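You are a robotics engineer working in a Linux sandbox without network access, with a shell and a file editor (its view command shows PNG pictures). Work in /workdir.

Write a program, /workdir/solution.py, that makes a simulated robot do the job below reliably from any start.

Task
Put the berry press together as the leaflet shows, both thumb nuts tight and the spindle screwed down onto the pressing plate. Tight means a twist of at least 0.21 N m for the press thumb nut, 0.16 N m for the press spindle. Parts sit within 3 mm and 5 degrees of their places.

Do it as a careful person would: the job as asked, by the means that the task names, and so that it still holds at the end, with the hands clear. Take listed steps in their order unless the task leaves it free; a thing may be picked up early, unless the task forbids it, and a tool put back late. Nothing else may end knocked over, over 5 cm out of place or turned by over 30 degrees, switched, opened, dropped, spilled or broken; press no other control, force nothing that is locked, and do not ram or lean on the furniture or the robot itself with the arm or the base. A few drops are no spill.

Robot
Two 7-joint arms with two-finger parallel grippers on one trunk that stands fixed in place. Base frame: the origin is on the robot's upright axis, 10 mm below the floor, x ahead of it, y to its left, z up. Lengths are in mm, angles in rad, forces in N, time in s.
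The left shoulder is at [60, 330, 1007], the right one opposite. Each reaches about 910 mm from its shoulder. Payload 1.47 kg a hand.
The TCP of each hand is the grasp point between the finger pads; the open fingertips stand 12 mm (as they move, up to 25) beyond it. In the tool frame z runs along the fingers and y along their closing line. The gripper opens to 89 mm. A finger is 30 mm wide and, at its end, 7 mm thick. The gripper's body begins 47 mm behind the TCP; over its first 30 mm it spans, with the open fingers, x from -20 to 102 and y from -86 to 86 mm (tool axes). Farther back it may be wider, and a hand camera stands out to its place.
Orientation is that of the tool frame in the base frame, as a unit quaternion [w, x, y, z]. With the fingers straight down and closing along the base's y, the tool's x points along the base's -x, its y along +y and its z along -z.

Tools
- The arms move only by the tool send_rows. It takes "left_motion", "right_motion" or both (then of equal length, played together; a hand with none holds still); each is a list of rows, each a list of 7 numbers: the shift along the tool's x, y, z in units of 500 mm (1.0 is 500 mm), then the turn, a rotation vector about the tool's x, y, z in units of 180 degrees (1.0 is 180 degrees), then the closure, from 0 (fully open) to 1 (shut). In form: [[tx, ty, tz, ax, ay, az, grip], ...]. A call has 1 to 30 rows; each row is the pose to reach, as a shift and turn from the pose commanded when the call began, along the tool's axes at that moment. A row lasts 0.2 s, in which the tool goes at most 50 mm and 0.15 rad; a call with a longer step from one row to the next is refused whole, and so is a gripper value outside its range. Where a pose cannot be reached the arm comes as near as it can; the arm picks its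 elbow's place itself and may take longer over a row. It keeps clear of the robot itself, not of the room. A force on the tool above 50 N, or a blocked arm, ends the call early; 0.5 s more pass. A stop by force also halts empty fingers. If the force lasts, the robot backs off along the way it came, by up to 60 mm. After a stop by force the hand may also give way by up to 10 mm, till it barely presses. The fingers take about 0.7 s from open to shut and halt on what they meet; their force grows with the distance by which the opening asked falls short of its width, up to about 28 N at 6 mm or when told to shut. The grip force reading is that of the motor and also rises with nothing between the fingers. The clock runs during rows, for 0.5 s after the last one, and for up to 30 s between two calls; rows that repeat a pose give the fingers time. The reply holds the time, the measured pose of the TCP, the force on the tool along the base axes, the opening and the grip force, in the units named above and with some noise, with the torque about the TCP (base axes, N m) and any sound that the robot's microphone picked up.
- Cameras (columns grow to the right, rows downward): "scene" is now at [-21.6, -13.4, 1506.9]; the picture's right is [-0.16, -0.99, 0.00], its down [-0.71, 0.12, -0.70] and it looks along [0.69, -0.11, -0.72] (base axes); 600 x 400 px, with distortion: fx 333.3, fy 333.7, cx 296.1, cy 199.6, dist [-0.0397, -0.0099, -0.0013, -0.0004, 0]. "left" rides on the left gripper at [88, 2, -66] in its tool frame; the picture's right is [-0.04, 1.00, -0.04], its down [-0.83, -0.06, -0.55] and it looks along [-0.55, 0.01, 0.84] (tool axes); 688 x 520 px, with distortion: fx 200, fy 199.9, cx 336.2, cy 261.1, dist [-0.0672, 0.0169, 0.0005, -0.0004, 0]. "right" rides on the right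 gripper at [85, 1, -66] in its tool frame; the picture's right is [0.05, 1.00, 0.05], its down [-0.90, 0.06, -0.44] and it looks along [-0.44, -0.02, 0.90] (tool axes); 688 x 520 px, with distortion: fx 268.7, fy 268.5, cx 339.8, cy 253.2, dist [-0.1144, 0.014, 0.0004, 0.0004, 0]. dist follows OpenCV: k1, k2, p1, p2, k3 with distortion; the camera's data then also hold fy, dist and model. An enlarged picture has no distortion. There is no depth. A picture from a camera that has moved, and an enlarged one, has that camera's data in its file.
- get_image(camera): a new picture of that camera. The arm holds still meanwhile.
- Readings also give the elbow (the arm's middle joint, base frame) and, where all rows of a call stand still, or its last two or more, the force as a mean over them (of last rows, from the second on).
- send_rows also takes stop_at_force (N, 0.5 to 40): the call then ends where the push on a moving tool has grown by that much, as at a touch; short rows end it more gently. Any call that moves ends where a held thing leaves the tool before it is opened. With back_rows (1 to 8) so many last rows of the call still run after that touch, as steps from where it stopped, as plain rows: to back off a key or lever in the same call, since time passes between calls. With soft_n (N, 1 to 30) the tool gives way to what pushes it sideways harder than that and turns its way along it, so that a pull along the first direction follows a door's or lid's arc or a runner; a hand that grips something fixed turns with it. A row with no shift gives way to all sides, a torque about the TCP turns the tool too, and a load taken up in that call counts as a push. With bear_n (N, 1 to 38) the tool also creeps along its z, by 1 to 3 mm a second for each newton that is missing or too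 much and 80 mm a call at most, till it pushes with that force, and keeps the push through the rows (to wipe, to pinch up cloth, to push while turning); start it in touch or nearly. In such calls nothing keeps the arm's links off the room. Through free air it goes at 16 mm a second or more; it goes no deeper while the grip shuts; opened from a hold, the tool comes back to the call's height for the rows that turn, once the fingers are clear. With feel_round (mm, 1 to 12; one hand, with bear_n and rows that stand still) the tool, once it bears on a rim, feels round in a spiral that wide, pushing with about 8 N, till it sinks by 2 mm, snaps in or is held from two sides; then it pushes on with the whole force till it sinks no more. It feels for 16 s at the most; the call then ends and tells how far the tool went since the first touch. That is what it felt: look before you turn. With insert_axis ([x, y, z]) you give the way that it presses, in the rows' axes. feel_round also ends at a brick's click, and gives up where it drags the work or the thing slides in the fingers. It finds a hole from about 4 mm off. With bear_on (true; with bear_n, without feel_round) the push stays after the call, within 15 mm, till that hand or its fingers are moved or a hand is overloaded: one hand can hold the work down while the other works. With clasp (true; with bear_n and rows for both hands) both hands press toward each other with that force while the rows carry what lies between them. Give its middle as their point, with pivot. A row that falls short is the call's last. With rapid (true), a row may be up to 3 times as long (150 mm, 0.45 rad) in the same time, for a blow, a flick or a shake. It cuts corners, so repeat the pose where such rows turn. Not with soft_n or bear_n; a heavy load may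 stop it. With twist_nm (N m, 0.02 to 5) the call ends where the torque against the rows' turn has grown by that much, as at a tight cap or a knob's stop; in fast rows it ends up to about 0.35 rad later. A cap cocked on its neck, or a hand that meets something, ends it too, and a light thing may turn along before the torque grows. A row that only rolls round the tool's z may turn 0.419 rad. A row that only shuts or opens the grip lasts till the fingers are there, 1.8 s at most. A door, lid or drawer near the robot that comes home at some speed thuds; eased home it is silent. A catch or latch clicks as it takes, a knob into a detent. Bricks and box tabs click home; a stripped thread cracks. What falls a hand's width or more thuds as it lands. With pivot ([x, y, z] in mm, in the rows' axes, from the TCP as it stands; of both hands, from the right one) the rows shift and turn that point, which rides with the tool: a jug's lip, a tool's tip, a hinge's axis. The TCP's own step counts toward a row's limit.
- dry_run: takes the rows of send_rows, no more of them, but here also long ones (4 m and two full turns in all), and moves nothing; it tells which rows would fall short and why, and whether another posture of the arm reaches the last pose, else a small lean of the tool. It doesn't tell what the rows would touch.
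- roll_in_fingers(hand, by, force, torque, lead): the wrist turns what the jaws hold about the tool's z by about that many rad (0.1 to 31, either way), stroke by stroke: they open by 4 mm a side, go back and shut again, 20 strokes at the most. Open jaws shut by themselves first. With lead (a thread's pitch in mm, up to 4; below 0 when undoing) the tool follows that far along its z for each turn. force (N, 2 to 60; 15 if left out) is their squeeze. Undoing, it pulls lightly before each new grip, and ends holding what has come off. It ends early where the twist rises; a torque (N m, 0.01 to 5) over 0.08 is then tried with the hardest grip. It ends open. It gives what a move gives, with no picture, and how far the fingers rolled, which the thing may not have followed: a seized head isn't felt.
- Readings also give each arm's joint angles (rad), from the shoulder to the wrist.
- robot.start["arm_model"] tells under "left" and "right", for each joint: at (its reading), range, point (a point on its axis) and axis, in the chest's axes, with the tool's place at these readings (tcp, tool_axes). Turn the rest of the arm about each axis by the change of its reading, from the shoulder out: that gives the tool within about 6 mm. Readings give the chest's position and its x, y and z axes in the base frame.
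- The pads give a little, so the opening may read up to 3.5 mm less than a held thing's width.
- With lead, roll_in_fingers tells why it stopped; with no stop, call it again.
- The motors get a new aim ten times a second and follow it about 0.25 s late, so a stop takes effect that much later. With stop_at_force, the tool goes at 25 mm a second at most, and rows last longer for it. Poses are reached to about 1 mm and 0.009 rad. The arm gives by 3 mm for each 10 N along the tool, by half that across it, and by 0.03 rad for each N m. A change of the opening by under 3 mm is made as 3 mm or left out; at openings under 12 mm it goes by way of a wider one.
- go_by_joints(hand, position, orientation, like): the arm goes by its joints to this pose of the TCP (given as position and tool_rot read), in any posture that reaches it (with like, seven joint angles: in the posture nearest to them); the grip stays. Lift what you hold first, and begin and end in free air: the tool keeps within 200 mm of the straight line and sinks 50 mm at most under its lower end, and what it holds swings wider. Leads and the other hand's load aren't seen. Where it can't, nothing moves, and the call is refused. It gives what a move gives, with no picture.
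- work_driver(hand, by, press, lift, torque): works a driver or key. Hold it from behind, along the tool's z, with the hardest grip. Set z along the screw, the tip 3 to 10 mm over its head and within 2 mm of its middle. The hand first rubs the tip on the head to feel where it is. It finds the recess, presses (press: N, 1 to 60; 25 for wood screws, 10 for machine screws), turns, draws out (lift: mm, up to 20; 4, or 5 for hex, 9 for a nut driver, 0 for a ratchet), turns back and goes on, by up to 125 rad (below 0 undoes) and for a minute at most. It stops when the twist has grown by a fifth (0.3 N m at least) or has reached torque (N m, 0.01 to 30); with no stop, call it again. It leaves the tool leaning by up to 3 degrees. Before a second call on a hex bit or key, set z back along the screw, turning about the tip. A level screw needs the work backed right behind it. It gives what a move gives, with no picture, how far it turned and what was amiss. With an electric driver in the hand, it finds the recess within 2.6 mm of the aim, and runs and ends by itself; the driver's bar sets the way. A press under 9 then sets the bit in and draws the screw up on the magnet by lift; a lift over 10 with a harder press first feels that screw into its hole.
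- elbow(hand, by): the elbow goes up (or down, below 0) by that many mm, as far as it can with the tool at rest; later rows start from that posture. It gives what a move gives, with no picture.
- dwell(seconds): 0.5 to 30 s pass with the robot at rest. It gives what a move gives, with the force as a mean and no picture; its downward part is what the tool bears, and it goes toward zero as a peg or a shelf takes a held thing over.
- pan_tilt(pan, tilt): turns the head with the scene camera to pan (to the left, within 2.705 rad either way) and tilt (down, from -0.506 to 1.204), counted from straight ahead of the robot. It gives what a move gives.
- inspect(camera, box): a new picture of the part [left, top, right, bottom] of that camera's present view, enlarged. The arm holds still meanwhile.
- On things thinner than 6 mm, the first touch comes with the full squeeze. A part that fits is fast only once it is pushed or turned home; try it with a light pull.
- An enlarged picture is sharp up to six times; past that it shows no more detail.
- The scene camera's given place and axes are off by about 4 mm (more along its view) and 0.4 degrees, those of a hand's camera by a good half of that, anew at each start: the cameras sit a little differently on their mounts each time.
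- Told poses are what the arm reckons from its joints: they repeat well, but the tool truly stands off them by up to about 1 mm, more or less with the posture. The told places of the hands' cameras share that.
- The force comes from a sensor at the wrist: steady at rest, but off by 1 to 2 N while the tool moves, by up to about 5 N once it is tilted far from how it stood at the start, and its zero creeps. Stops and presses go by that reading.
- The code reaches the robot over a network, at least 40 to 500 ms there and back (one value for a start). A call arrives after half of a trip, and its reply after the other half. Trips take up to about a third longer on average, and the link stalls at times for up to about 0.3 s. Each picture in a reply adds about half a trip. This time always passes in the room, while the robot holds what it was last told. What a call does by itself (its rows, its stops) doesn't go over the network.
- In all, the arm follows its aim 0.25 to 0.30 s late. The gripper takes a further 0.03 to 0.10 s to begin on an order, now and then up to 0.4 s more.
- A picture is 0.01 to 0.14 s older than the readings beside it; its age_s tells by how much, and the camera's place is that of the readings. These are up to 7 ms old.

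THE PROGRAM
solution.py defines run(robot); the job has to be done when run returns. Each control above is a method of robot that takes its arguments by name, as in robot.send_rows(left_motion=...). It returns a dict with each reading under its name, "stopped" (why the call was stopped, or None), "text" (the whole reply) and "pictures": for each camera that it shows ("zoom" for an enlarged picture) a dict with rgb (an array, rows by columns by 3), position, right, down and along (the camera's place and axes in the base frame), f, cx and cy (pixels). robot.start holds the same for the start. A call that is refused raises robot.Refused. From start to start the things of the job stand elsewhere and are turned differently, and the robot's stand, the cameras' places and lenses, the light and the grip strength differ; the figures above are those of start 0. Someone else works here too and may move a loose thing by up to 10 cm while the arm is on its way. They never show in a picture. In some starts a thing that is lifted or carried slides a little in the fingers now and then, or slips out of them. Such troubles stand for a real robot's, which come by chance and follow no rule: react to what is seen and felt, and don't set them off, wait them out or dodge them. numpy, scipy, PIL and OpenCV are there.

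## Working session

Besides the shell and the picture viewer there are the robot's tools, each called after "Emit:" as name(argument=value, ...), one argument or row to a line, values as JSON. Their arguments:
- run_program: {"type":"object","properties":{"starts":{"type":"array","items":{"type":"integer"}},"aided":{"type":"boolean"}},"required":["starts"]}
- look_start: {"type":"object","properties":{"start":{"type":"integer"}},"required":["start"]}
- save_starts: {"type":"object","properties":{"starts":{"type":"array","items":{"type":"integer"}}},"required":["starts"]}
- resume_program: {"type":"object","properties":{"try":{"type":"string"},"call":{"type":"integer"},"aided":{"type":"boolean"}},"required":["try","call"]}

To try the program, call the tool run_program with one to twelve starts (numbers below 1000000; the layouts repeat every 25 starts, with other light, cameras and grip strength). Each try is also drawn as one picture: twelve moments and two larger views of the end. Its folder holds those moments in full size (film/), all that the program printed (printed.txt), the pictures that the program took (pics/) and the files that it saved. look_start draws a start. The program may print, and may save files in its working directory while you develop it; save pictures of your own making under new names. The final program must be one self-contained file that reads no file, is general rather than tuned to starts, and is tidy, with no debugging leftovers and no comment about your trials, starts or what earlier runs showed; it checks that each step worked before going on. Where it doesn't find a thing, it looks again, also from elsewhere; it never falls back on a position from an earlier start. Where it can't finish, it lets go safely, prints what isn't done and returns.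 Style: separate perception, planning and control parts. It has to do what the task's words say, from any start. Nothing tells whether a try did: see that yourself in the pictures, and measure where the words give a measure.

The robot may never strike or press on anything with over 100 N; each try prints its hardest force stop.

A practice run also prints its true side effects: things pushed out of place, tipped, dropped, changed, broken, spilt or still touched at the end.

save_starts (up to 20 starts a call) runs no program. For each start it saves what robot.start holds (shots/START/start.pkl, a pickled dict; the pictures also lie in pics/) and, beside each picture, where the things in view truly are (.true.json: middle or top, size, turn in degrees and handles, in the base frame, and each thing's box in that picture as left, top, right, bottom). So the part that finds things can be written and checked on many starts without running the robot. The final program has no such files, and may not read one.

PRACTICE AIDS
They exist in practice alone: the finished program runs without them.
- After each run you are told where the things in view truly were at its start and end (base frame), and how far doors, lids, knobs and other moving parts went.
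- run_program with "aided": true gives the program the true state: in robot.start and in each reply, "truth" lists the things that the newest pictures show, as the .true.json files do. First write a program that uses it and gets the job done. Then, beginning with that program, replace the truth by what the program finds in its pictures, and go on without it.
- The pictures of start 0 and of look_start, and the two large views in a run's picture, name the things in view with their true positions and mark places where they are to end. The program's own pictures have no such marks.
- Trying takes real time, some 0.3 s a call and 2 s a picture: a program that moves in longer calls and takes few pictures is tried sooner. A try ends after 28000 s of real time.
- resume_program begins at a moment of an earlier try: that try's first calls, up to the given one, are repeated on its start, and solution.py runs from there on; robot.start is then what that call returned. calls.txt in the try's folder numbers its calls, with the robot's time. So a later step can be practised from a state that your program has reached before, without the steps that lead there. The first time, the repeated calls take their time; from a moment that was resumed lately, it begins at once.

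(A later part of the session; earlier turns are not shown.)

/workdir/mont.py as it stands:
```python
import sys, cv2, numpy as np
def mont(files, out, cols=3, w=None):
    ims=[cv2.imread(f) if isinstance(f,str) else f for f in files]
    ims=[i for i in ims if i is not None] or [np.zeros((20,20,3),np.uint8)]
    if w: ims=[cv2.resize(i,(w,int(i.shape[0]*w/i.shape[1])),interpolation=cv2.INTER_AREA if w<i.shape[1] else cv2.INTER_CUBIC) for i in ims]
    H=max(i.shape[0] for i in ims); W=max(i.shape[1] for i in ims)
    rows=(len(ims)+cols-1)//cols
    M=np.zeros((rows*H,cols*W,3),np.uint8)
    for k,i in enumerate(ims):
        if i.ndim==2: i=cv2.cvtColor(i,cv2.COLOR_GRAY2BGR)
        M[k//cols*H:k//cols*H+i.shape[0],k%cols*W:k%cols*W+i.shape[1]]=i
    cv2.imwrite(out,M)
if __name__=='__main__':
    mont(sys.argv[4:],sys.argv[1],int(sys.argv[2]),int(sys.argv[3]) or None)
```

```bash
cd /workdir && cat src/a_geometry.py src/b_shapes.py
```

```text
"""Puts the berry press together: staves, hoop, plate, beam, thumb nuts, spindle.

The file has six parts: geometry, the shapes of the things, perception, planning,
control, and the job that uses them. Lengths are in mm, angles in rad, poses are
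4 x 4 matrices in the base frame.
"""
import itertools

import cv2
import numpy as np
from scipy.optimize import linear_sum_assignment
from scipy.spatial import cKDTree
from scipy.spatial.transform import Rotation

# ======================================================================================
# Geometry
# ======================================================================================

X, Y, Z = np.eye(3)
DEG = np.pi / 180
HANDS = ("left", "right")


def norm(v):
    return np.linalg.norm(v, axis=-1)


def unit(v):
    return v / np.maximum(norm(v), 1e-12)[..., None]


def dot(a, b):
    return (a * b).sum(-1)


def wrap(angle):
    return (angle + np.pi) % (2 * np.pi) - np.pi


def heading(v):
    return np.arctan2(v[..., 1], v[..., 0])


def towards(angle):
    """The level unit vector(s) with this heading."""
    return np.stack([np.cos(angle), np.sin(angle), np.zeros_like(angle, float)], -1)


def shift(*offset):
    pose = np.eye(4)
    pose[:3, 3] = np.ravel(offset)
    return pose


def turn(rotation_vector):
    pose = np.eye(4)
    pose[:3, :3] = cv2.Rodrigues(np.asarray(rotation_vector, float))[0]
    return pose


def frame(origin, z, x):
    """The pose with this z axis and with its x axis as near to x as can be."""
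    pose = shift(origin)
    z = unit(np.asarray(z, float))
    y = unit(np.cross(z, x))
    pose[:3, :3] = np.column_stack([np.cross(y, z), y, z])
    return pose


def inverse(pose):
    return np.linalg.inv(pose)


def apply(pose, points):
    return points @ pose[:3, :3].T + pose[:3, 3]


def origin(pose):
    return pose[..., :3, 3]


def axis(pose, k):
    return pose[..., :3, k]


def rotation_vector(pose):
    return Rotation.from_matrix(pose[:3, :3]).as_rotvec()


def angle_between(a, b):
    return np.arccos(np.clip(dot(unit(a), unit(b)), -1, 1))


def swing(a, b):
    """The shortest rotation vector that takes direction a to direction b."""
    return unit(np.cross(a, b)) * angle_between(a, b)


class Prism:
    """A convex solid: an anticlockwise outline in the xy plane of a pose, from low to high."""

    def __init__(self, outline, low, high, pose=np.eye(4)):
        self.ring = np.column_stack([np.asarray(outline, float)[:, :2], np.zeros(len(outline))])
        self.low, self.high, self.pose = low, high, pose
        sides = unit(np.cross(np.roll(self.ring, -1, 0) - self.ring, Z))
        self.normals = np.vstack([sides, Z, -Z]) @ pose[:3, :3].T
        self.offsets = np.r_[dot(sides, self.ring), high, -low] + self.normals @ origin(pose)
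        self.corners = apply(pose, np.vstack([self.ring + Z * low, self.ring + Z * high]))

    def skin(self, step=5.0):
        """Points all over the surface."""
        def between(a, b):
            return np.linspace(a, b, int(np.linalg.norm(b - a) / step) + 2)

        rim = np.vstack([between(a, b)[:-1] for a, b in zip(self.ring, np.roll(self.ring, -1, 0))])
        low, high = self.ring.min(0), self.ring.max(0)
        cap = np.stack(np.meshgrid(between(low[0], high[0]), between(low[1], high[1]), 0), -1).reshape(-1, 3)
        layers = [rim + Z * z for z in between(self.low, self.high)] + [cap + Z * self.low, cap + Z * self.high]
        points = apply(self.pose, np.vstack(layers))
        return points[self.distance(points) < 0.01]

    def distance(self, points):
        """About how far the points are outside; negative inside."""
        return (points @ self.normals.T - self.offsets).max(-1)

    def hides(self, points, eye, grow):
        """Which points can't be seen from the eye, with the solid grown by so much."""
        outside = points @ self.normals.T - self.offsets - grow
        rate = (eye - points) @ self.normals.T + 1e-9
        cross = -outside / rate
        enter = np.where(rate < 0, cross, 0).max(1, initial=0)
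        leave = np.where(rate > 0, cross, 1).min(1, initial=1)
        return enter < leave


def box(xs, ys, zs, pose=np.eye(4)):
    (x0, x1), (y0, y1), (z0, z1) = sorted(xs), sorted(ys), sorted(zs)
    return Prism([(x0, y0), (x1, y0), (x1, y1), (x0, y1)], z0, z1, pose)


def drum(radius, low, high, pose=np.eye(4), sides=16):
    return Prism(radius * towards(np.arange(sides) * 2 * np.pi / sides), low, high, pose)



# ======================================================================================
# The shapes of the things, at their nominal size
# ======================================================================================

BOARD_TOP, RAIL_TOP, SOCKET_TOP = 12.0, 34.0, 47.0
GROOVES, SOCKET = (0.0, 45.0, 90.0, 135.0), (181.0, 112.5)
SLOT_RADIUS, SLOT_FLOOR, PAN_FLOOR = 59.7, 42.7, 61.6
POST_RADIUS, POST_SHOULDER, POST_TOP = 105.0, 169.2, 202.5
SLOT_ANGLES = (22.5 + 45 * np.arange(8)) * DEG
STAVE_LENGTH, HOOP_HEIGHT, HOOP_DEPTH = 100.0, 19.3, 16.0
BEAM_HEIGHT, BUSH_TOP, NUT_HEIGHT, PLATE_HEIGHT = 18.0, 24.0, 16.0, 100.3
KNOB_FOOT, KNOB_TOP, KNOB_RADIUS = 75.0, 95.0, 24.0


def line(a, b, step=6.0):
    """Samples (point, direction) of a straight edge."""
    a, b = np.array(a, float), np.array(b, float)
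    count = max(1, round(norm(b - a) / step))
    points = a + (b - a) * ((np.arange(count) + 0.5) / count)[:, None]
    return np.hstack([points, np.tile(unit(b - a), (count, 1))])


def loop(outline, z, step=6.0):
    corners = [(x, y, z) for x, y, *_ in outline]
    return np.vstack([line(a, b, step) for a, b in zip(corners, corners[1:] + corners[:1])])


def oblong(xs, ys):
    return [(xs[0], ys[0]), (xs[1], ys[0]), (xs[1], ys[1]), (xs[0], ys[1])]


def octagon(apothem):
    return apothem / np.cos(22.5 * DEG) * towards(45 * DEG * np.arange(8))


def circle(radius, z, step=6.0, at=(0, 0)):
    out = towards(np.linspace(0, 2 * np.pi, round(2 * np.pi * radius / step), endpoint=False))
    return np.hstack([radius * out + (*at, z), np.cross(Z, out)])


class Shape:
    """A kind of thing in its own frame, whose origin is under its middle when it stands upright.

    edges are samples of its sharp edges; rods are its upright round parts, each given as
    (x, y, radius, low, high, samples), whose outline depends on where they are seen from.
    """

    def __init__(self, edges, rods, solids, step=5.0):
        self.edges, self.solids = np.vstack(edges), solids
        self.rods = np.array([(x, y, z, radius) for x, y, radius, low, high, count in rods
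                              for z in np.linspace(low, high, count)]).reshape(-1, 4)
        self.skin = np.vstack([solid.skin(step) for solid in solids])
        self.bounds = np.column_stack([self.skin.min(0), self.skin.max(0)])
        self.middle = self.bounds.mean(1)
        self.radius = norm(self.skin - self.middle).max()

    def outline(self, eye):
        """The edge samples that the thing doesn't itself hide from the eye."""
        centres, radii = self.rods[:, :3], self.rods[:, 3:]
        to_eye = (eye - centres) * (1, 1, 0)
        cosine = np.minimum(radii / norm(to_eye + 1e-9)[:, None], 1)
        front, side = unit(to_eye) * cosine, np.cross(Z, unit(to_eye)) * np.sqrt(1 - cosine**2)
        rims = np.vstack([centres + radii * (front + side), centres + radii * (front - side)])
        samples = np.vstack([self.edges, np.hstack([rims, np.tile(Z, (len(rims), 1))])])
        hidden = np.any([solid.hides(samples[:, :3], eye, -0.5) for solid in self.solids], 0)
        end_on = abs(dot(unit(eye - samples[:, :3]), samples[:, 3:])) > 0.98
        return samples[~hidden & ~end_on]


def pan_shape():
    edges = [circle(89.9, 58.5, 10), circle(85.6, 58.5, 10), loop(octagon(52.7), PAN_FLOOR),
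             loop(octagon(65.3), 58.7, 18), loop(octagon(70.5), 57.7, 18)]
    for out, side in itertools.product(towards(SLOT_ANGLES), (-1.15, 1.15)):
        edges.append(line(14 * out + side * np.cross(Z, out) + PAN_FLOOR * Z,
                          42 * out + side * np.cross(Z, out) + PAN_FLOOR * Z, 9))
    rods, solids = [], [drum(90, 30, 57.5), Prism(octagon(52.7), 55, PAN_FLOOR), box((-118, -88), (-12, 12), (32, 50))]
    for y in (-POST_RADIUS, POST_RADIUS):
        edges.append(circle(2.95, POST_TOP, 2.3, (0, y)))
        rods += [(0, y, 6.95, 75, 160, 10), (0, y, 3.8, 174, 198, 5)]
        solids += [box((-11, 11), (y * 0.84, y * 1.12), (32, 57.5)), drum(7, 55, POST_SHOULDER, shift(0, y, 0)),
                   drum(3.5, POST_SHOULDER, POST_TOP, shift(0, y, 0), 8)]
    return Shape(edges, rods, solids)


def rack_shape():
    """The board with grooves for the staves and a socket for the spindle; its origin is under the first groove."""
    board = oblong((-25, 225), (-96.5, 153))
    edges = [loop(board, BOARD_TOP - 1, 10), circle(16, SOCKET_TOP, 5, SOCKET), circle(8, SOCKET_TOP, 4, SOCKET)]
    solids = [Prism(board, 0, BOARD_TOP - 0.5), drum(16, BOARD_TOP, SOCKET_TOP, shift(*SOCKET, 0))]
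    for x, side in itertools.product(GROOVES, (-9, 9)):
        rail = oblong((x + side - 3, x + side + 3), (-72, 72))
        edges.append(loop(rail, RAIL_TOP, 16))
        solids.append(Prism(rail, BOARD_TOP, RAIL_TOP))
    return Shape(edges, [], solids)


def leaflet_shape():
    lean = turn(29 * DEG * Y)
    corners = apply(lean, np.array([(0, -213, 2), (0, 213, 2), (0, 213, 307), (0, -213, 307)], float))
    edges = [line(a, b, 12) for a, b in zip(corners, np.roll(corners, -1, 0))]
    return Shape(edges, [], [box((0, 4), (-213, 213), (2, 307), lean)], 12)


def stave_shape():
    section = oblong((-20, 20), (-5, 5))
    edges = [loop(oblong((-19.9, 19.9), (-4, 4)), z, 4) for z in (0, STAVE_LENGTH)]
    edges += [line((x, y, 5), (x, y, STAVE_LENGTH - 5), 7) for x, y in section]
    ends = Prism(oblong((-20, 20), (-4, 4)), 0, STAVE_LENGTH)
    return Shape(edges, [], [Prism(section, 3, STAVE_LENGTH - 3), ends])


def hoop_shape():
    edges = [circle(73.6, HOOP_HEIGHT, 7), circle(55.6, HOOP_HEIGHT, 7)]
    piece = np.vstack([74 * towards(np.array([-15, 0, 15]) * DEG), 57.6 * towards(np.array([15, -15]) * DEG)])
    return Shape(edges, [], [Prism(piece, 0, HOOP_HEIGHT, turn(k * 30 * DEG * Z)) for k in range(12)])


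def plate_shape():
    edges = [circle(51.7, 16), circle(51.7, 2, 12), circle(15.75, PLATE_HEIGHT, 3)]
    return Shape(edges, [(0, 0, 17.8, 25, 90, 10)], [drum(52, 0, 16, sides=24), drum(18, 16, PLATE_HEIGHT - 2)])


def beam_shape():
    bar = oblong((-16, 16), (-122, 122))
    edges = [loop(bar, BEAM_HEIGHT), loop(bar, 0, 12), circle(14.1, BUSH_TOP, 4), circle(9.05, BUSH_TOP, 4)]
    edges += [circle(4.5, BEAM_HEIGHT, 2.3, (0, y)) for y in (-POST_RADIUS, POST_RADIUS)]
    return Shape(edges, [], [Prism(bar, 0, BEAM_HEIGHT), drum(14, BEAM_HEIGHT, BUSH_TOP)])


def nut_shape():
    edges = [circle(14.9, NUT_HEIGHT, 3), circle(4.1, NUT_HEIGHT, 1.6), circle(14.9, 0.5, 6)]
    return Shape(edges, [(0, 0, 15, 4, 12, 2)], [drum(15, 0, NUT_HEIGHT)])


def spindle_shape():
    angles = np.linspace(0, 2 * np.pi, 36, endpoint=False)
    lobes = (22.45 + 1.55 * np.cos(6 * angles))[:, None] * towards(angles)
    edges = [loop(lobes, KNOB_FOOT), loop(lobes, 89), loop(0.87 * lobes, 92.2), circle(4.5, 0.5, 3)]
    rods = [(0, 0, 6.4, 14, 70, 15), (0, 0, 5.6, 3, 8, 2)] + [(x, y, 7, 78, 86, 2) for x, y, _ in 17 * towards(angles[::6])]
    knob = Prism(KNOB_RADIUS * towards(angles[::6]), KNOB_FOOT, 89)
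    return Shape(edges, rods, [drum(5.6, 0, KNOB_FOOT), knob, drum(18.5, 89, 92.2)])


SHAPES = {"pan": pan_shape(), "rack": rack_shape(), "leaflet": leaflet_shape(), "stave": stave_shape(),
          "hoop": hoop_shape(), "plate": plate_shape(), "beam": beam_shape(), "nut": nut_shape(),
          "spindle": spindle_shape()}


class Thing:
    """A thing in the room: its kind, its pose, and its size as a share of the nominal one."""

    def __init__(self, kind, pose, size):
        self.kind, self.shape, self.pose, self.size = kind, SHAPES[kind], pose, size
        self.match = 0.0

    def at(self, pose):
        return Thing(self.kind, pose, self.size)

    def world(self, points):
        return apply(self.pose, self.size * np.asarray(points, float))

    def local(self, points):
        return (points - origin(self.pose)) @ self.pose[:3, :3] / self.size

    def place(self, nominal):
        """The pose in the room of a pose that is given in the thing's nominal frame."""
        return self.pose @ shift(origin(nominal) * (self.size - 1)) @ nominal

    @property
    def middle(self):
        return self.world(self.shape.middle)

    @property
    def skin(self):
        return self.world(self.shape.skin)

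    def outline(self, eye):
        samples = self.shape.outline(self.local(eye))
        return self.world(samples[:, :3]), samples[:, 3:] @ self.pose[:3, :3].T

    def distance(self, points):
        local = self.local(points)
        return self.size * np.min([solid.distance(local) for solid in self.shape.solids], 0)

    def hides(self, points, eye):
        hidden = norm(np.cross(self.middle - points, unit(eye - points))) < self.size * self.shape.radius
        if hidden.any():
            near, eye = self.local(points[hidden]), self.local(eye)
            hidden[hidden] = np.any([solid.hides(near, eye, -0.3) for solid in self.shape.solids], 0)
        return hidden


class Scene:
    """What is known of the table and of the things on it."""

    def __init__(self):
        self.things = []
        self.table, self.size = 740.0, 0.96
        self.table_edge = None

    def all(self, kind):
        return [thing for thing in self.things if thing.kind == kind]

    def one(self, kind):
        return self.all(kind)[0]

    def without(self, *things):
        return [thing for thing in self.things if thing not in things]

    def forget(self, *things):
        self.things = self.without(*things)

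    def depth_on_table(self, points):
        """How far the points lie behind the table's front edge."""
        if self.table_edge is None:
            return np.full(np.shape(points)[:-1], np.inf)
        return dot(points - origin(self.table_edge), axis(self.table_edge, 0))


SHOULDER = {"left": np.array([60.0, 330, 1007]), "right": np.array([60.0, -330, 1007])}
UPPER_ARM, FOREARM, FOREARM_BEND, WRIST_OFFSET, HAND_LENGTH = 297.7, 351.2, 12.75 * DEG, 76.0, 247.0
WIDEST = 89.0


def fingertips(gap):
    """How far the fingertips stand beyond the TCP at this opening."""
    return np.sqrt(55**2 - (gap / 2 - 9) ** 2) - 30


def hand_boxes(gap):
    """The hand as boxes ((x range), (y range), (z range)) in the tool frame."""
    face, tip = gap / 2, fingertips(gap)
    finger = [((-15, 15), (face, face + 7), (tip - 40, tip)), ((-9, 9), (face, face + 14), (tip - 40, tip - 8)),
              ((-14, 14), (face, face + 18), (-47, tip - 36)), ((-8, 8), (face, face + 32), (-60, tip - 46)),
              ((-8, 8), (face, 54 + 0.74 * face), (-88, tip - 59))]
    body = [((-23, 28), (-53, 53), (-75, -46)), ((-31, 33), (-53, 53), (-110, -75)), ((-38, 38), (-55, 55), (-185, -110)),
            ((-48, 48), (-48, 48), (-290, -185)), ((-56, -30), (-20, 20), (-132, -86))]
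    camera = [((72, 109), (-15, 15), (-98, -63)), ((30, 80), (-6, 6), (-127, -88))]
    return np.array(finger + [(xs, (-ys[1], -ys[0]), zs) for xs, ys, zs in finger] + body + camera, float)
```

```bash
cd /workdir && cat src/c_perception.py dev/tools.py dev/p1.py
```

```text
# ======================================================================================
# Perception: the things' edges are matched to the edges in several pictures
# ======================================================================================

DIRECTION_BINS = 16


class Camera:
    """A camera's lens, its told place on its carrier, and how far that place is found to be off."""

    def __init__(self, name, picture, carrier):
        self.name, self.lens = name, picture
        self.mount = inverse(carrier) @ frame(picture["position"], picture["along"], picture["right"])
        self.error = np.zeros(6)
        self.doubt = np.repeat([5, 0.007] if name == "scene" else [2.5, 0.004], 3)
        self.sway = 1.5 if name == "scene" else 0.5

    def box_round(self, point, radius, carrier):
        """The part of the picture that shows all within this radius of the point."""
        seen = apply(inverse(carrier @ self.mount), point)
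        ray = seen[:2] / max(seen[2], 1.0)
        k1, k2 = self.lens.get("dist", (0, 0))[:2]
        bend = 1 + k1 * min(ray @ ray, 2) + k2 * min(ray @ ray, 2) ** 2
        size = np.array(self.lens["rgb"].shape[1::-1])
        half = size * np.clip(radius * self.lens["f"] / max(seen[2], 1.0) / size[1], 1 / 12, 1 / 2)
        middle = np.clip(ray * bend * self.lens["f"] + (self.lens["cx"], self.lens["cy"]), half, size - half)
        return [int(round(side)) for side in (*(middle - half), *(middle + half))]


class View:
    """An enlarged picture of a point, with the parts of the robot that may be in the way."""

    def __init__(self, camera, picture, point, robot_parts):
        self.camera = camera
        self.told = frame(picture["position"], picture["along"], picture["right"])
        self.robot_parts = [part for part in robot_parts if part.distance(origin(self.told)) > 12]
        self.focal, self.centre = picture["f"], np.array([picture["cx"], picture["cy"]]) - 0.5
        self.pixel = max(dot(point - origin(self.told), axis(self.told, 2)), 50) / self.focal
        opponent = np.float32([[0.58, 0.58, 0.58], [1.2, -1.2, 0], [0.55, 0.55, -1.1]])
        self.image = cv2.GaussianBlur(np.sqrt(picture["rgb"] * np.float32(255)) @ opponent.T, (0, 0), 0.9)
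        slopes = [cv2.Sobel(self.image, -1, *order, scale=1 / 8) for order in ((1, 0), (0, 1))]
        self.faint = max(1.5, 2.2 * float(np.median(norm(np.dstack(slopes)[::3, ::3]))))
        self.edge_maps = None

    @property
    def pose(self):
        return self.told @ shift(self.camera.error[:3]) @ turn(self.camera.error[3:])

    def project(self, points):
        seen = apply(inverse(self.pose), points)
        return seen[..., :2] * (self.focal / np.maximum(seen[..., 2:], 1)) + self.centre

    def frames(self, pixels):
        return ((pixels > 3) & (pixels < np.array(self.image.shape[1::-1]) - 4)).all(-1)

    def shows(self, points, things):
        """Which points are in the picture, and hidden neither by the robot nor by these things."""
        eye, shown = origin(self.pose), self.frames(self.project(points))
        for part in self.robot_parts:
            shown &= ~part.hides(points, eye, 0.8)
        for thing in things:
            shown &= ~thing.hides(points, eye)
        return shown

    def colours(self, points):
        pixels = self.project(points).astype(np.float32).reshape(-1, points.shape[-2], 2)
        return cv2.remap(self.image, pixels, None, cv2.INTER_LINEAR, borderMode=cv2.BORDER_REPLICATE).reshape(points.shape)

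    def find_edges(self):
        """One map for each direction: how clear an edge of that direction runs close to each pixel."""
        dx, dy = [cv2.Sobel(self.image, -1, *order, scale=1 / 8) for order in ((1, 0), (0, 1))]
        cosine, sine = [cv2.GaussianBlur(part, (0, 0), 0.8) for part in (dot(dy, dy) - dot(dx, dx), -2 * dot(dx, dy))]
        power, twice = cv2.cartToPolar(cosine, sine)
        crest = power / (cv2.dilate(power, np.ones((3, 3))) + 1e-6)
        clear = 255 * np.minimum(1.3 * crest, 1) * power / (power + self.faint**2)
        reach = int(np.clip(round(1.3 / self.pixel), 1, 5))
        disc = cv2.getStructuringElement(cv2.MORPH_ELLIPSE, (2 * reach + 1,) * 2)
        twice, steps = (twice * (255.9 / 2 / np.pi)).astype(np.uint8), np.arange(256) * 2 * np.pi / 256
        maps = []
        for k in range(DIRECTION_BINS):
            tuning = np.exp(-(wrap(steps - 2 * np.pi * k / DIRECTION_BINS) / (36 * DEG)) ** 4).astype(np.float32)
            maps.append(cv2.GaussianBlur(cv2.dilate((clear * tuning[twice]).astype(np.uint8), disc), (0, 0), 0.6 * reach))
        maps = np.array(maps, np.int16)
        return np.pad((maps - maps.sum(0, np.int16) // (2 * DIRECTION_BINS))[:, 3:-3, 3:-3], ((0, 0), (3, 3), (3, 3)))

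    def support(self, points, directions):
        """How clearly (0 to 1) the picture has an edge near each point and along its direction."""
        if self.edge_maps is None:
            self.edge_maps = self.find_edges()
        to_camera = inverse(self.pose).astype(np.float32)
        seen, along = apply(to_camera, np.float32(points)), np.float32(directions) @ to_camera[:3, :3].T
        depth = np.maximum(seen[..., 2], 1)
        u, v = seen[..., 0] / depth, seen[..., 1] / depth
        slope = np.arctan2(along[..., 1] - v * along[..., 2], along[..., 0] - u * along[..., 2])
        bins = np.rint(slope * (DIRECTION_BINS / np.pi)).astype(int) % DIRECTION_BINS
        columns = np.clip(u * self.focal + self.centre[0] + 0.5, 0, self.image.shape[1] - 1).astype(int)
        rows = np.clip(v * self.focal + self.centre[1] + 0.5, 0, self.image.shape[0] - 1).astype(int)
        return self.edge_maps[bins, rows, columns] / np.float32(255)

    def nearest_edges(self, points, directions, reach):
        """For each edge sample: the way across it, how far that way the picture has it, and how clearly."""
        across = unit(np.cross(directions, points - origin(self.pose)))
        step = self.pixel / 2
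        offsets = step * np.arange(-round(reach / step) - 3, round(reach / step) + 4)
        lines = points[:, None] + across[:, None] * offsets[:, None]
        profile = np.mean([self.colours(lines + k * self.pixel * directions[:, None]) for k in (-2, 0, 2)], 0)
        slope, offsets = norm(profile[:, 4:] - profile[:, :-4]) / 2, offsets[3:-3]
        peaks = slope[:, 1:-1] * (slope[:, 1:-1] >= slope[:, 2:]) * (slope[:, 1:-1] > slope[:, :-2])
        clear = peaks**2 / (peaks**2 + self.faint**2)
        best = np.argmax(clear * peaks**0.3 * np.exp(-((offsets / reach) ** 2)), 1)
        return across, offsets[best], clear[np.arange(len(best)), best]


class Play:
    """How far a thing may be from where it is thought to be: shifts, turns (degrees) and growth."""

    def __init__(self, shifts, turns, growth=0.0, axes=np.eye(4)):
        self.spread = np.r_[np.broadcast_to(shifts, 3), np.broadcast_to(turns, 3) * DEG, growth] + 1e-6
        self.axes = axes[:3, :3]


def fit(views, plays, others, reaches=(4, 2.5, 1.5, 1.2), calibrate=False):
    """Moves the things (the keys of plays) onto their edges in the views, and notes how well each matches.

    Each view may be off a little as a whole; with calibrate, the cameras' errors are found too.
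    """
    things = list(plays)
    cameras = list(dict.fromkeys(view.camera for view in views)) if calibrate else []
    spreads = {**{thing: plays[thing].spread for thing in things}, **{camera: camera.doubt for camera in cameras},
               **{view: np.full(3, view.camera.sway) for view in views}}
    ends = np.cumsum([len(spread) for spread in spreads.values()])
    block = {key: slice(end - len(spread), end) for (key, spread), end in zip(spreads.items(), ends)}
    spread, state = np.concatenate(list(spreads.values())), np.zeros(ends[-1])
    for camera in cameras:
        state[block[camera]] = camera.error
    samples = {}
    for stage, reach in enumerate(reaches):
        rows, found = [], []
        for view, (number, thing) in itertools.product(views, enumerate(things)):
            eye, camera_axes = origin(view.pose), view.pose[:3, :3]
            if stage in (0, len(reaches) - 2):
                points, directions = thing.outline(eye)
                shown = view.shows(points, [other for other in things + others if other is not thing])
                samples[view, thing] = thing.local(points[shown]), directions[shown] @ thing.pose[:3, :3]
            points, directions = samples[view, thing]
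            if not len(points):
                continue
            points, directions, wide = thing.world(points), directions @ thing.pose[:3, :3].T, max(reach, 2.2 * view.pixel)
            across, offsets, clear = view.nearest_edges(points + state[block[view]], directions, wide)
            arms, axes, row = points - thing.middle, plays[thing].axes, np.zeros((len(points), len(state)))
            row[:, block[thing]] = np.column_stack([across @ axes, np.cross(arms, across) @ axes, dot(arms, across)])
            row[:, block[view]] = across
            if calibrate:
                row[:, block[view.camera]] = -np.hstack([across @ camera_axes, np.cross(points - eye, across) @ camera_axes])
            rows.append(row)
            found.append(np.column_stack([offsets, clear, np.full((len(row), 2), (wide / 2, number))]))
        if not rows:
            break
        rows, (offsets, clear, scatter, owner) = np.vstack(rows) * spread, np.vstack(found).T
        misses = offsets
        for slack in (3, 2, 1.5, 1, 1, 1):
            weighted = rows.T * clear / (1 + (misses / scatter / slack) ** 2) ** 2 / (2 * scatter) ** 2
            step = np.linalg.solve(weighted @ rows + np.eye(len(state)), weighted @ offsets - state / spread)
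            misses = offsets - rows @ step
        step *= spread
        state += step
        for camera in cameras:
            camera.error = state[block[camera]].copy()
        for number, thing in enumerate(things):
            move, axes, middle = step[block[thing]], plays[thing].axes, thing.middle
            thing.pose, thing.size = turn(axes @ move[3:6]) @ thing.pose, thing.size * (1 + move[6])
            thing.pose = shift(middle + axes @ move[:3] - thing.middle) @ thing.pose
            hits = (clear * np.exp(-((misses / scatter / 1.3) ** 2)))[owner == number]
            thing.match = hits.sum() / (len(hits) + 10)


def sweep(views, guesses, radius, count, cell=2.0):
    """Slides each guess over a level square round its place; gives the places best borne out by edges."""
    span, border = round(radius / cell), int(1.2 * max(guess.size * guess.shape.radius for guess in guesses) / cell) + 2
    centre = guesses[0].middle * (1, 1, 0)
    steps = cell * np.arange(-span - border, span + border + 1)
    grid = np.float32(centre + np.stack(np.meshgrid(steps, steps, 0, indexing="ij"), -1)[:, :, 0])
    compass = np.array([direction * np.cos(rise) + Z * np.sin(rise) for rise, number in ((0, 32), (0.35, 24), (0.9, 10))
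                        for direction in towards(np.arange(number) * 2 * np.pi / number)][16:] + [Z])
    eye = np.mean([origin(view.pose) for view in views if view.camera.name != "scene"] or [origin(views[0].pose)], 0)
    layers, peaks = {}, []
    for guess in guesses:
        points, directions = [part[:: len(part) // 160 + 1] for part in guess.outline(eye)]
        cells = np.rint((points - centre) / (cell, cell, 1.5 * cell)).astype(int) + (border, border, 0)
        total = np.zeros((2 * span + 1,) * 2, np.float32)
        for (i, j, level), way in zip(cells, abs(directions @ compass.T).argmax(1)):
            if (level, way) not in layers:
                layer = np.mean([view.support(grid + 1.5 * cell * level * Z, compass[way]) for view in views], 0)
                layers[level, way] = (120 * layer).astype(np.int8)
            total += layers[level, way][i : i + 2 * span + 1, j : j + 2 * span + 1]
        tops = np.argwhere(total >= cv2.dilate(total, np.ones((5, 5))))
        for i, j in tops[np.argsort(-total[tuple(tops.T)])[:count]]:
            peaks.append((total[i, j] / len(points), guess, (i - span, j - span, 0)))
    peaks.sort(key=lambda peak: -peak[0])
    return distinct((guess.at(shift(cell * np.array(cells)) @ guess.pose) for _, guess, cells in peaks), count)


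def distinct(things, count):
    """The first so many of the things that aren't nearly the same as an earlier one."""
    kept = []
    for thing in things:
        if all(norm(thing.middle - other.middle) > 5 or abs(thing.pose - other.pose)[:3, :3].max() > 0.3 for other in kept):
            kept.append(thing)
        if len(kept) == count:
            break
    return kept


def attitudes(kind):
    """The ways that a thing may lie about: (height of its middle, rotation, headings to try)."""
    def headings(span, step):
        return np.arange(-span / 2, span / 2, step) * DEG

    upright, middle = np.eye(4), SHAPES[kind].middle[2]
    if kind in ("pan", "rack", "leaflet"):
        return [(middle, upright, headings(100, {"pan": 3, "rack": 1.5, "leaflet": 1}[kind]))]
    if kind == "stave":
        return [(middle + floor, upright, headings(180, 7.5)) for floor in (0, BOARD_TOP)]
    if kind == "beam":
        lies = [(0, 0), (12, 0), (24, 0), (19, 3.5), (19, -3.5)]
        return [(middle + floor, turn(slope * DEG * X), headings(180, 2)) for floor, slope in lies]
    if kind == "spindle":
        lies = [(15, 76), (23, 66.5), (19, 86), (27, 76)]
        return [(height, turn(tilt * DEG * Y) @ turn(15 * DEG * Z), headings(360, 5)) for height, tilt in lies] + [
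            (middle + BOARD_TOP, upright, headings(60, 15))]
    lies = [(middle + floor, upright, [0.0]) for floor in (0, 6, BOARD_TOP)]
    if kind == "nut":
        lies += [(middle + RAIL_TOP, upright, [0.0]), (14, turn(25 * DEG * Y), headings(360, 45))]
    return lies


def search(views, scene, kind, centre, radius, count=1):
    """The things of this kind that the views show round the centre, the best matches first."""
    guesses = []
    for height, rotation, headings in attitudes(kind):
        for angle in headings:
            pose = shift(*centre[:2], scene.table + scene.size * height) @ turn(angle * Z) @ rotation
            guesses.append(Thing(kind, pose @ shift(-scene.size * SHAPES[kind].middle), scene.size))
    cell = max(2.0, 1.5 * min(view.pixel for view in views))
    return best_fits(views, scene, sweep(views, guesses, radius, 8 + 4 * count, cell), count)


def best_fits(views, scene, guesses, count):
    """Fits the guesses, and gives the best that are on the table and in nothing else's place."""
    others = [thing for thing in scene.things if thing.kind != "leaflet"]
    guesses = [guess for guess in guesses if scene.depth_on_table(guess.middle) > 0 and overlap(guess, others) < 8]
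    if guesses and guesses[0].kind == "spindle":
        guesses = [guess.at(guess.pose @ turn(roll * DEG * Z)) for guess in guesses[:6] for roll in (0, 20, 40)]
    play = Play(4, 6) if len(views) > 1 else Play((6, 6, 0), (0, 0, 4))
    for guess in guesses:
        fit(views, {guess: play}, others)
    kept = []
    for guess in sorted(guesses, key=lambda thing: -thing.match):
        if len(kept) < count and overlap(guess, others + kept) < 3 and guess.skin[:, 2].min() > scene.table - 5:
            kept.append(guess)
    for thing in kept:
        fit(views, {thing: play}, others + [other for other in kept if other is not thing], (2.5, 1.5, 1.2, 1.2))
    return sorted(kept, key=lambda thing: -thing.match)


def overlap(thing, others):
    """How deep the thing and any of the others reach into each other."""
    depth = 0.0
    for other in others:
        if norm(thing.middle - other.middle) < thing.shape.radius + other.shape.radius:
            near = other.skin[norm(other.skin - thing.middle) < thing.shape.radius]
            inside = np.r_[other.distance(np.vstack([thing.skin, thing.middle])), thing.distance(near)]
            depth = max(depth, -inside.min())
    return depth


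def find_table_edge(views, scene):
    """The table's front edge as a pose whose x points onto the table: the first long edge before the rack."""
    rack = scene.one("rack")
    start = rack.world((-25, -96.5, 0))
    angles, gaps = heading(axis(rack.pose, 0)) + np.arange(-16, 16, 0.25) * DEG, np.arange(4.0, 130)
    ahead, along = towards(angles)[:, None, None], towards(angles + np.pi / 2)[:, None, None]
    points = start - gaps[:, None, None] * ahead - np.arange(10.0, 330, 5)[:, None] * along
    borne = np.mean([view.support(points, along).mean(-1) for view in views], 0)
    best = borne.max(0)
    first = np.argmax(best > 0.8 * best.max())
    first += np.argmax(best[first : first + 6])
    angle = angles[borne[:, first].argmax()]
    return shift(start - gaps[first] * towards(angle)) @ turn(angle * Z), best[first]
import sys,pickle,glob,time; sys.path.insert(0,'/workdir')
from core import *
from mont import mont
np.set_printoptions(precision=1,suppress=True,linewidth=200)
def rgb(v):
    o=np.float32([[0.58, 0.58, 0.58], [1.2, -1.2, 0], [0.55, 0.55, -1.1]])
    return v.rgb if hasattr(v,'rgb') else np.clip((v.image@np.linalg.inv(o).T)**2/255,0,255).astype(np.uint8)
def draw(v,things,others=(),k=1.5):
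    im=cv2.resize(rgb(v)[...,::-1],None,fx=k,fy=k,interpolation=cv2.INTER_CUBIC)
    for t in things:
        p,_=t.outline(origin(v.pose)); p=p[v.shows(p,[o for o in list(things)+list(others) if o is not t])]
        for u in v.project(p): cv2.circle(im,tuple(int(round(x)) for x in ((u+.5)*k-.5)*16),20,(0,255,0),-1,cv2.LINE_AA,4)
    return im
def desc(t): return f"{t.kind} {t.middle} yaw {np.degrees(heading(axis(t.pose,0))):.1f} tilt {np.degrees(angle_between(axis(t.pose,2),Z)):.1f} m {t.match:.2f}"
from tools import *
P0=pickle.load(open('P0.pkl','rb')); cams={}
def V(run,n,pt):
    d=pickle.load(open(glob.glob(f'../runs/{run}/{n:03d}*.pkl')[0],'rb')); c=d['cam']
    if c not in cams: cams[c]=Camera(c,d['pic'],np.eye(4)); cams[c].error=np.array([P0[c+str(i)] for i in range(6)])*np.repeat([1,.001],3)
    return View(cams[c],d['pic'],np.array(pt,float),[])
sc=Scene(); sc.table=749.5; sc.size=.991
def go(views,kind,c,r,n=1):
    t=time.time(); f=search(views,sc,kind,np.array(c,float),r,n+1); print(kind,round(time.time()-t,1),'s')
    for x in f: print('  ',desc(x))
    sc.things+=f[:n]
c=[660,200,770]; v=[V('004_start0',n,c) for n in(23,24,25)]; print([(x.pixel,x.faint) for x in v])
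go(v,'rack',c,60); go(v,'stave',c,160,8); go(v,'nut',c,180,2); go(v,'spindle',c,180)
ims=[draw(x,sc.things) for x in v[:2]]
c=[660,-420,770]; v=[V('004_start0',n,c) for n in(13,14)]
go(v,'hoop',c,160); go(v,'beam',c,160); go(v,'plate',c,160)
mont(ims,'../v/a.png',2,900)
```

```bash
cd /workdir && cat dev/armtest.py dev/base0.py dev/t9.py
```

```text
SHOULDER = {"left": np.array([60.0, 330, 1007]), "right": np.array([60.0, -330, 1007])}
UPPER_ARM, FOREARM, FOREARM_BEND, WRIST_OFFSET, HAND_LENGTH = 297.7, 351.2, 12.75 * DEG, 76.0, 247.0
def posture(hand, tools):
    x, z = axis(tools, 0), axis(tools, 2)
    flange = origin(tools) - HAND_LENGTH * z - SHOULDER[hand]
    forearm = unit(flange)
    for _ in range(6):
        out = unit(forearm - dot(forearm, z)[..., None] * z)
        wrist = flange - WRIST_OFFSET * out
        stretch = norm(wrist)
        corner = np.arccos(np.clip((stretch**2 + FOREARM**2 - UPPER_ARM**2) / (2 * stretch * FOREARM), -1, 1))
        slope = (np.arcsin(wrist[..., 2] / stretch) - corner - FOREARM_BEND)[..., None]
        ahead = towards(heading(wrist))
        forearm = ahead * np.cos(slope) + Z * np.sin(slope)
    under = ahead * np.sin(slope) - Z * np.cos(slope)
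    twist = np.arctan2(dot(z, np.cross(forearm, under)), dot(z, under))
    roll = np.arctan2(dot(x, np.cross(z, out)), dot(x, out))
    return stretch, twist, angle_between(forearm, z), roll
def hand_boxes(gap):
    g, tip = gap / 2, np.sqrt(3025-(gap/2-9)**2)-30
    side = [((-15, 15), (g, g + 7), (tip - 40, tip)), ((-9, 9), (g, g + 14), (tip - 40, tip - 8)),
            ((-14, 14), (g, g + 18), (-47, tip - 36)), ((-8, 8), (g, g + 32), (-60, tip - 46)),
            ((-8, 8), (g, 54 + 0.74 * g), (-88, tip - 59))]
    B = side + [(x, (-y[1], -y[0]), z) for x, y, z in side] + [((-23, 28), (-53, 53), (-75, -46)), ((-31, 33), (-53, 53), (-110, -75)), ((-38, 38), (-55, 55), (-185, -110)),
        ((-48, 48), (-48, 48), (-290, -185)), ((72, 109), (-15, 15), (-98, -63)), ((30, 80), (-6, 6), (-127, -88))]
    return np.array(B, float)
def clearance(T, gap, pts):
    q = apply(inverse(T), pts); B = hand_boxes(gap)
    d = np.maximum(B[:, None, :, 0] - q, q - B[:, None, :, 1])
    return (norm(np.maximum(d, 0)) + np.minimum(d.max(-1), 0)).min()
import numpy as np, cv2, time, pickle
from scipy.spatial.transform import Rotation as Rot

def quat_to_R(q): return Rot.from_quat([q[1],q[2],q[3],q[0]]).as_matrix()
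def Rz(a): return Rot.from_rotvec([0,0,a]).as_matrix()
def Ry(a): return Rot.from_rotvec([0,a,0]).as_matrix()
def Rx(a): return Rot.from_rotvec([a,0,0]).as_matrix()
DOWN=np.diag([1.,-1,-1])
def tool(yaw=0,tilt=0): return Rz(yaw)@Ry(-tilt)@DOWN
D=np.radians
SH={'left':np.array([60,330,1007.]),'right':np.array([60,-330,1007.])}
def wrap(a): return (a+np.pi)%(2*np.pi)-np.pi
def hv(a): return np.array([np.cos(a),np.sin(a),0.])
UP=np.array([0,0,1.])
def split(h,p,R):
    z=R[:,2]; ax=np.cross(-UP,z); s=np.linalg.norm(ax)
    sw=ax/s*np.arctan2(s,-z[2]) if s>1e-9 else np.zeros(3)
    x=Rot.from_rotvec(-sw).apply(R[:,0])
    hd=np.arctan2(*(p-SH[h])[1::-1])
    return sw,hd+wrap(np.arctan2(x[1],x[0])-hd)
def stretch(h,p,R):
    d=p-247*R[:,2]-SH[h]; a=d@R[:,2]
    return np.hypot(a,np.sqrt(d@d-a*a)-76)
class Bot:
    def __init__(s,robot):
        s.r=robot; s.st=dict(robot.start); s.n=0; s.truth=robot.start.get('truth')
        if 'left_position' not in s.st: s.upd(robot.dwell(seconds=0.5))
        s.grip={h:float(np.clip(1-s.st[h+'_finger_gap']/89,0,1)) if s.st[h+'_gripper_force']<5 else 1.0 for h in('left','right')}
        s.lens={}; s.cmd={h:s.pose(h) for h in SH}
        for c,p in robot.start['pictures'].items():
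            if c!='zoom': s.setlens(c,p)
    def setlens(s,c,p):
        Rc=np.array([p['right'],p['down'],p['along']]).T; pc=p['position']
        if c!='scene':
            t,R=s.pose(c); Rc=R.T@Rc; pc=R.T@(pc-t)
        s.lens[c]=(pc,Rc,p)
    def upd(s,r):
        s.st.update(r)
        if r.get('truth'): s.truth=r['truth']
        for c,p in r['pictures'].items():
            s.n+=1
        return r
    def pose(s,h): return np.array(s.st[h+'_position'],float),quat_to_R(s.st[h+'_tool_rot'])
    def show(s,h,tag=''):
        st=s.st
        print(tag,'t',st['time'],'p',st[h+'_position'],'e',np.round(s.pose(h)[0]-s.cmd[h][0],1),np.round(np.degrees(Rot.from_matrix(s.pose(h)[1]@s.cmd[h][1].T).as_rotvec()),1),'F',st[h+'_wrist_force'],'T',st[h+'_torque'],'gap',st[h+'_finger_gap'],'gf',st[h+'_gripper_force'],'j7',st[h+'_joint angles'][6],'stop',st['stopped'] and st['stopped'][30:70])
    def move(s,h,p=None,R=None,gap=None,step=40,astep=0.13,hold=0,**kw):
        if gap is not None: s.grip[h]=float(np.clip(1-gap/89,0,1))
        p0,R0=s.cmd[h]
        p=p0 if p is None else np.array(p,float); R=R0 if R is None else R
        while True:
            p0,R0=s.cmd[h]
            s0,y0=split(h,p0,R0); s1,y1=split(h,p,R)
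            d=R0.T@(p-p0)
            n=max(1,int(np.ceil(max(np.linalg.norm(d)/step,(np.linalg.norm(s1-s0)+abs(y1-y0))/astep))))
            rows=[]
            for k in range(1,min(n,22)+1):
                u=k/n; Rk=Rot.from_rotvec(s0+(s1-s0)*u).as_matrix()@tool(y0+(y1-y0)*u)
                rows.append([*(d*u/500),*(Rot.from_matrix(R0.T@Rk).as_rotvec()/np.pi),s.grip[h]])
            rows=(rows+[rows[-1]]*hold)[:30]
            r=s.upd(s.r.send_rows(**{h+'_motion':[[float(x) for x in q] for q in rows]},**kw))
            s.cmd[h]=s.pose(h) if r['stopped'] or 'bear_n' in kw or 'soft_n' in kw else (p0+(p-p0)*u,Rk)
            if np.linalg.norm(s.cmd[h][0]-s.pose(h)[0])>3 and np.linalg.norm(s.st[h+'_wrist_force'])<4: print('resync'); s.cmd[h]=s.pose(h)
            if n<=22 or r['stopped']: return r
    def rel(s,h,d,**kw): return s.move(h,s.cmd[h][0]+np.array(d,float),**kw)
    def jaws(s,h,gap,n=1,**kw):
        s.grip[h]=float(np.clip(1-gap/89,0,1))
        return s.upd(s.r.send_rows(**{h+'_motion':[[0,0,0,0,0,0,s.grip[h]]]*n},**kw))
    def things(s,name):
        t=s.truth['things'] if isinstance(s.truth,dict) else s.truth
        return [x for x in t if x['name']==name]
    def save(s,tag,c,p):
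        pickle.dump(dict(cam=c,pic=p,truth=s.truth,pose={h:s.pose(h) for h in SH}),open(f'{s.n:03d}_{tag}_{c}.pkl','wb'))
        cv2.imwrite(f'{s.n:03d}_{tag}_{c}.jpg',p['rgb'][...,::-1])
    def pic(s,c,tag='v'):
        p=s.upd(s.r.get_image(camera=c))['pictures'][c]; s.setlens(c,p); s.save(tag,c,p); return p
    def zoom(s,c,P,rad,tag='z'):
        if c not in s.lens: s.pic(c)
        pc,Rc,p=s.lens[c]
        if c!='scene':
            t,R=s.pose(c); Rc=R@Rc; pc=t+R@pc
        q=Rc.T@(np.array(P,float)-pc); x=q[:2]/q[2]; r2=x@x; k=p.get('dist',np.zeros(5))
        u,v=x*(1+k[0]*r2+k[1]*r2*r2)*p['f']+[p['cx'],p['cy']]
        H,W=p['rgb'].shape[:2]; hh=min(H/2,max(H/12,rad*p['f']/q[2])); hw=hh*W/H
        u=np.clip(u,hw,W-hw); v=np.clip(v,hh,H-hh)
        z=s.upd(s.r.inspect(camera=c,box=[int(u-hw),int(v-hh),int(u+hw),int(v+hh)]))['pictures']['zoom']; s.save(tag,c,z); return z
    def view(s,h,P,yaw,tilt,dist):
        if h not in s.lens: s.pic(h)
        pc,Rc,_=s.lens[h]; R=tool(yaw,tilt)
        d=np.array([-np.sin(D(15)),0,np.cos(D(15))])
        p=np.array(P,float)-R@(pc+d*dist)
        if stretch(h,p,R)>640: print('far',stretch(h,p,R))
        s.move(h,p,R)
def tipz(gap): return np.sqrt(3025-(gap/2-9)**2)-30
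def lean(R,heading,a): return Rot.from_rotvec(-a*hv(heading+np.pi/2)).as_matrix()@R
def pan_truth(b):
    pan=b.things('press pan')[0]; s=pan['size'][0]/234
    fw=D(pan['yaw']+90); c=np.array(pan['centre'])+hv(fw)*13.5*s; c[2]=pan['foot_top_z'][0]
    return c,fw,s

def tr(b,name):
    return ' | '.join(f"{t['centre']} yaw {t['yaw']} tilt {t['tilt']} z {t['foot_top_z']}" for t in b.things(name))
def screw(b,h,by,**kw):
    t=time.time()
    r=b.upd(b.r.roll_in_fingers(hand=h,by=by,**kw)); b.cmd[h]=b.pose(h); b.grip[h]=1-b.st[h+'_finger_gap']/89; b.show(h,'roll')
    print('   ',round(time.time()-t),r['stopped'],{k:v for k,v in r.items() if not any(w in k for w in('left_','right_','text','truth','pictures','chest','head','time','stopped'))}); return r
def pick(b,h,p,R,gap,up=200,tag=''):
    for k in range(2):
        q=p+UP*up
        while stretch(h,q,R)>630: q-=hv(np.arctan2(*(p-SH[h])[1::-1]))*5
        b.move(h,q,R,gap=gap); b.move(h,p+UP*35); b.pic(h,tag+'pre'); b.move(h,p,stop_at_force=6); b.jaws(h,0,3); b.show(h,tag+' grip')
        r=b.rel(h,UP*45,step=10)
        if not r['stopped']: r=b.move(h,q)
        b.show(h,tag+' up')
        if not r['stopped']: b.pic(h,tag+'held'); return

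def run(robot):
    b=Bot(robot); h='left'
    b.pic('scene'); t=b.things('press spindle')[0]; c,fw,s=pan_truth(b); c[:2]=b.things('press beam')[0]['centre'][:2]; print(c,tr(b,'press beam'))
    R=tool(D(-5),D(14)); L=94*s+8; pick(b,h,np.array([*t['centre'][:2],t['foot_top_z'][0]+L])-hv(D(-5))*4,R,70,225,'sp')
    R=tool(D(-35),D(14)); q=c+UP*(193*s+L)-hv(D(-35))*4
    b.move(h,q+UP*30,R); b.move(h,q+UP*8,hold=2); b.pic(h,'sphover'); b.zoom(h,c+UP*210,50,'sphover'); b.zoom('scene',c+UP*230,60,'sphover'); print(tr(b,'press spindle'))
    b.move(h,q-UP*25,stop_at_force=3,step=2); b.show(h,'sp down'); print('dz',b.pose(h)[0][2]-q[2]); b.pic(h,'spon'); print(tr(b,'press spindle'))
    if b.pose(h)[0][2]-q[2]>-4: return
    b.jaws(h,54,3); b.upd(robot.dwell(seconds=2)); b.pic(h,'spon'); print(tr(b,'press spindle'))
    b.jaws(h,70); b.rel(h,-R[:,2]*40); b.move(h,[450,350,1100],tool(D(-60),0)); b.pic('scene'); print(tr(b,'press spindle'))
    b.zoom('scene',c+UP*230,60,'spon'); h='right'
    t=b.things('press spindle')[0]
    if t['tilt']>20: return
    b.move(h,[500,-330,1100],tool(D(60),D(30)))
    for yaw,tilt in((90,85),(60,50),(30,10)): b.view(h,c+UP*250,D(yaw),D(tilt),200); b.zoom(h,c+UP*230,55,'spon')
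    q=np.array([*c[:2],t['foot_top_z'][1]+7]); R=tool(D(20))
    b.move(h,q+UP*45,R,gap=70); b.move(h,q,stop_at_force=4)
    for by in (6.28,25,25,25,25):
        r=screw(b,h,by,lead=3,torque=0.25); b.pic(h,'sproll'); print(tr(b,'press spindle'),tr(b,'press pan'))
        if r['stopped']: break
    b.jaws(h,70); b.rel(h,UP*50); b.zoom('scene',c+UP*200,70,'spdone')
```

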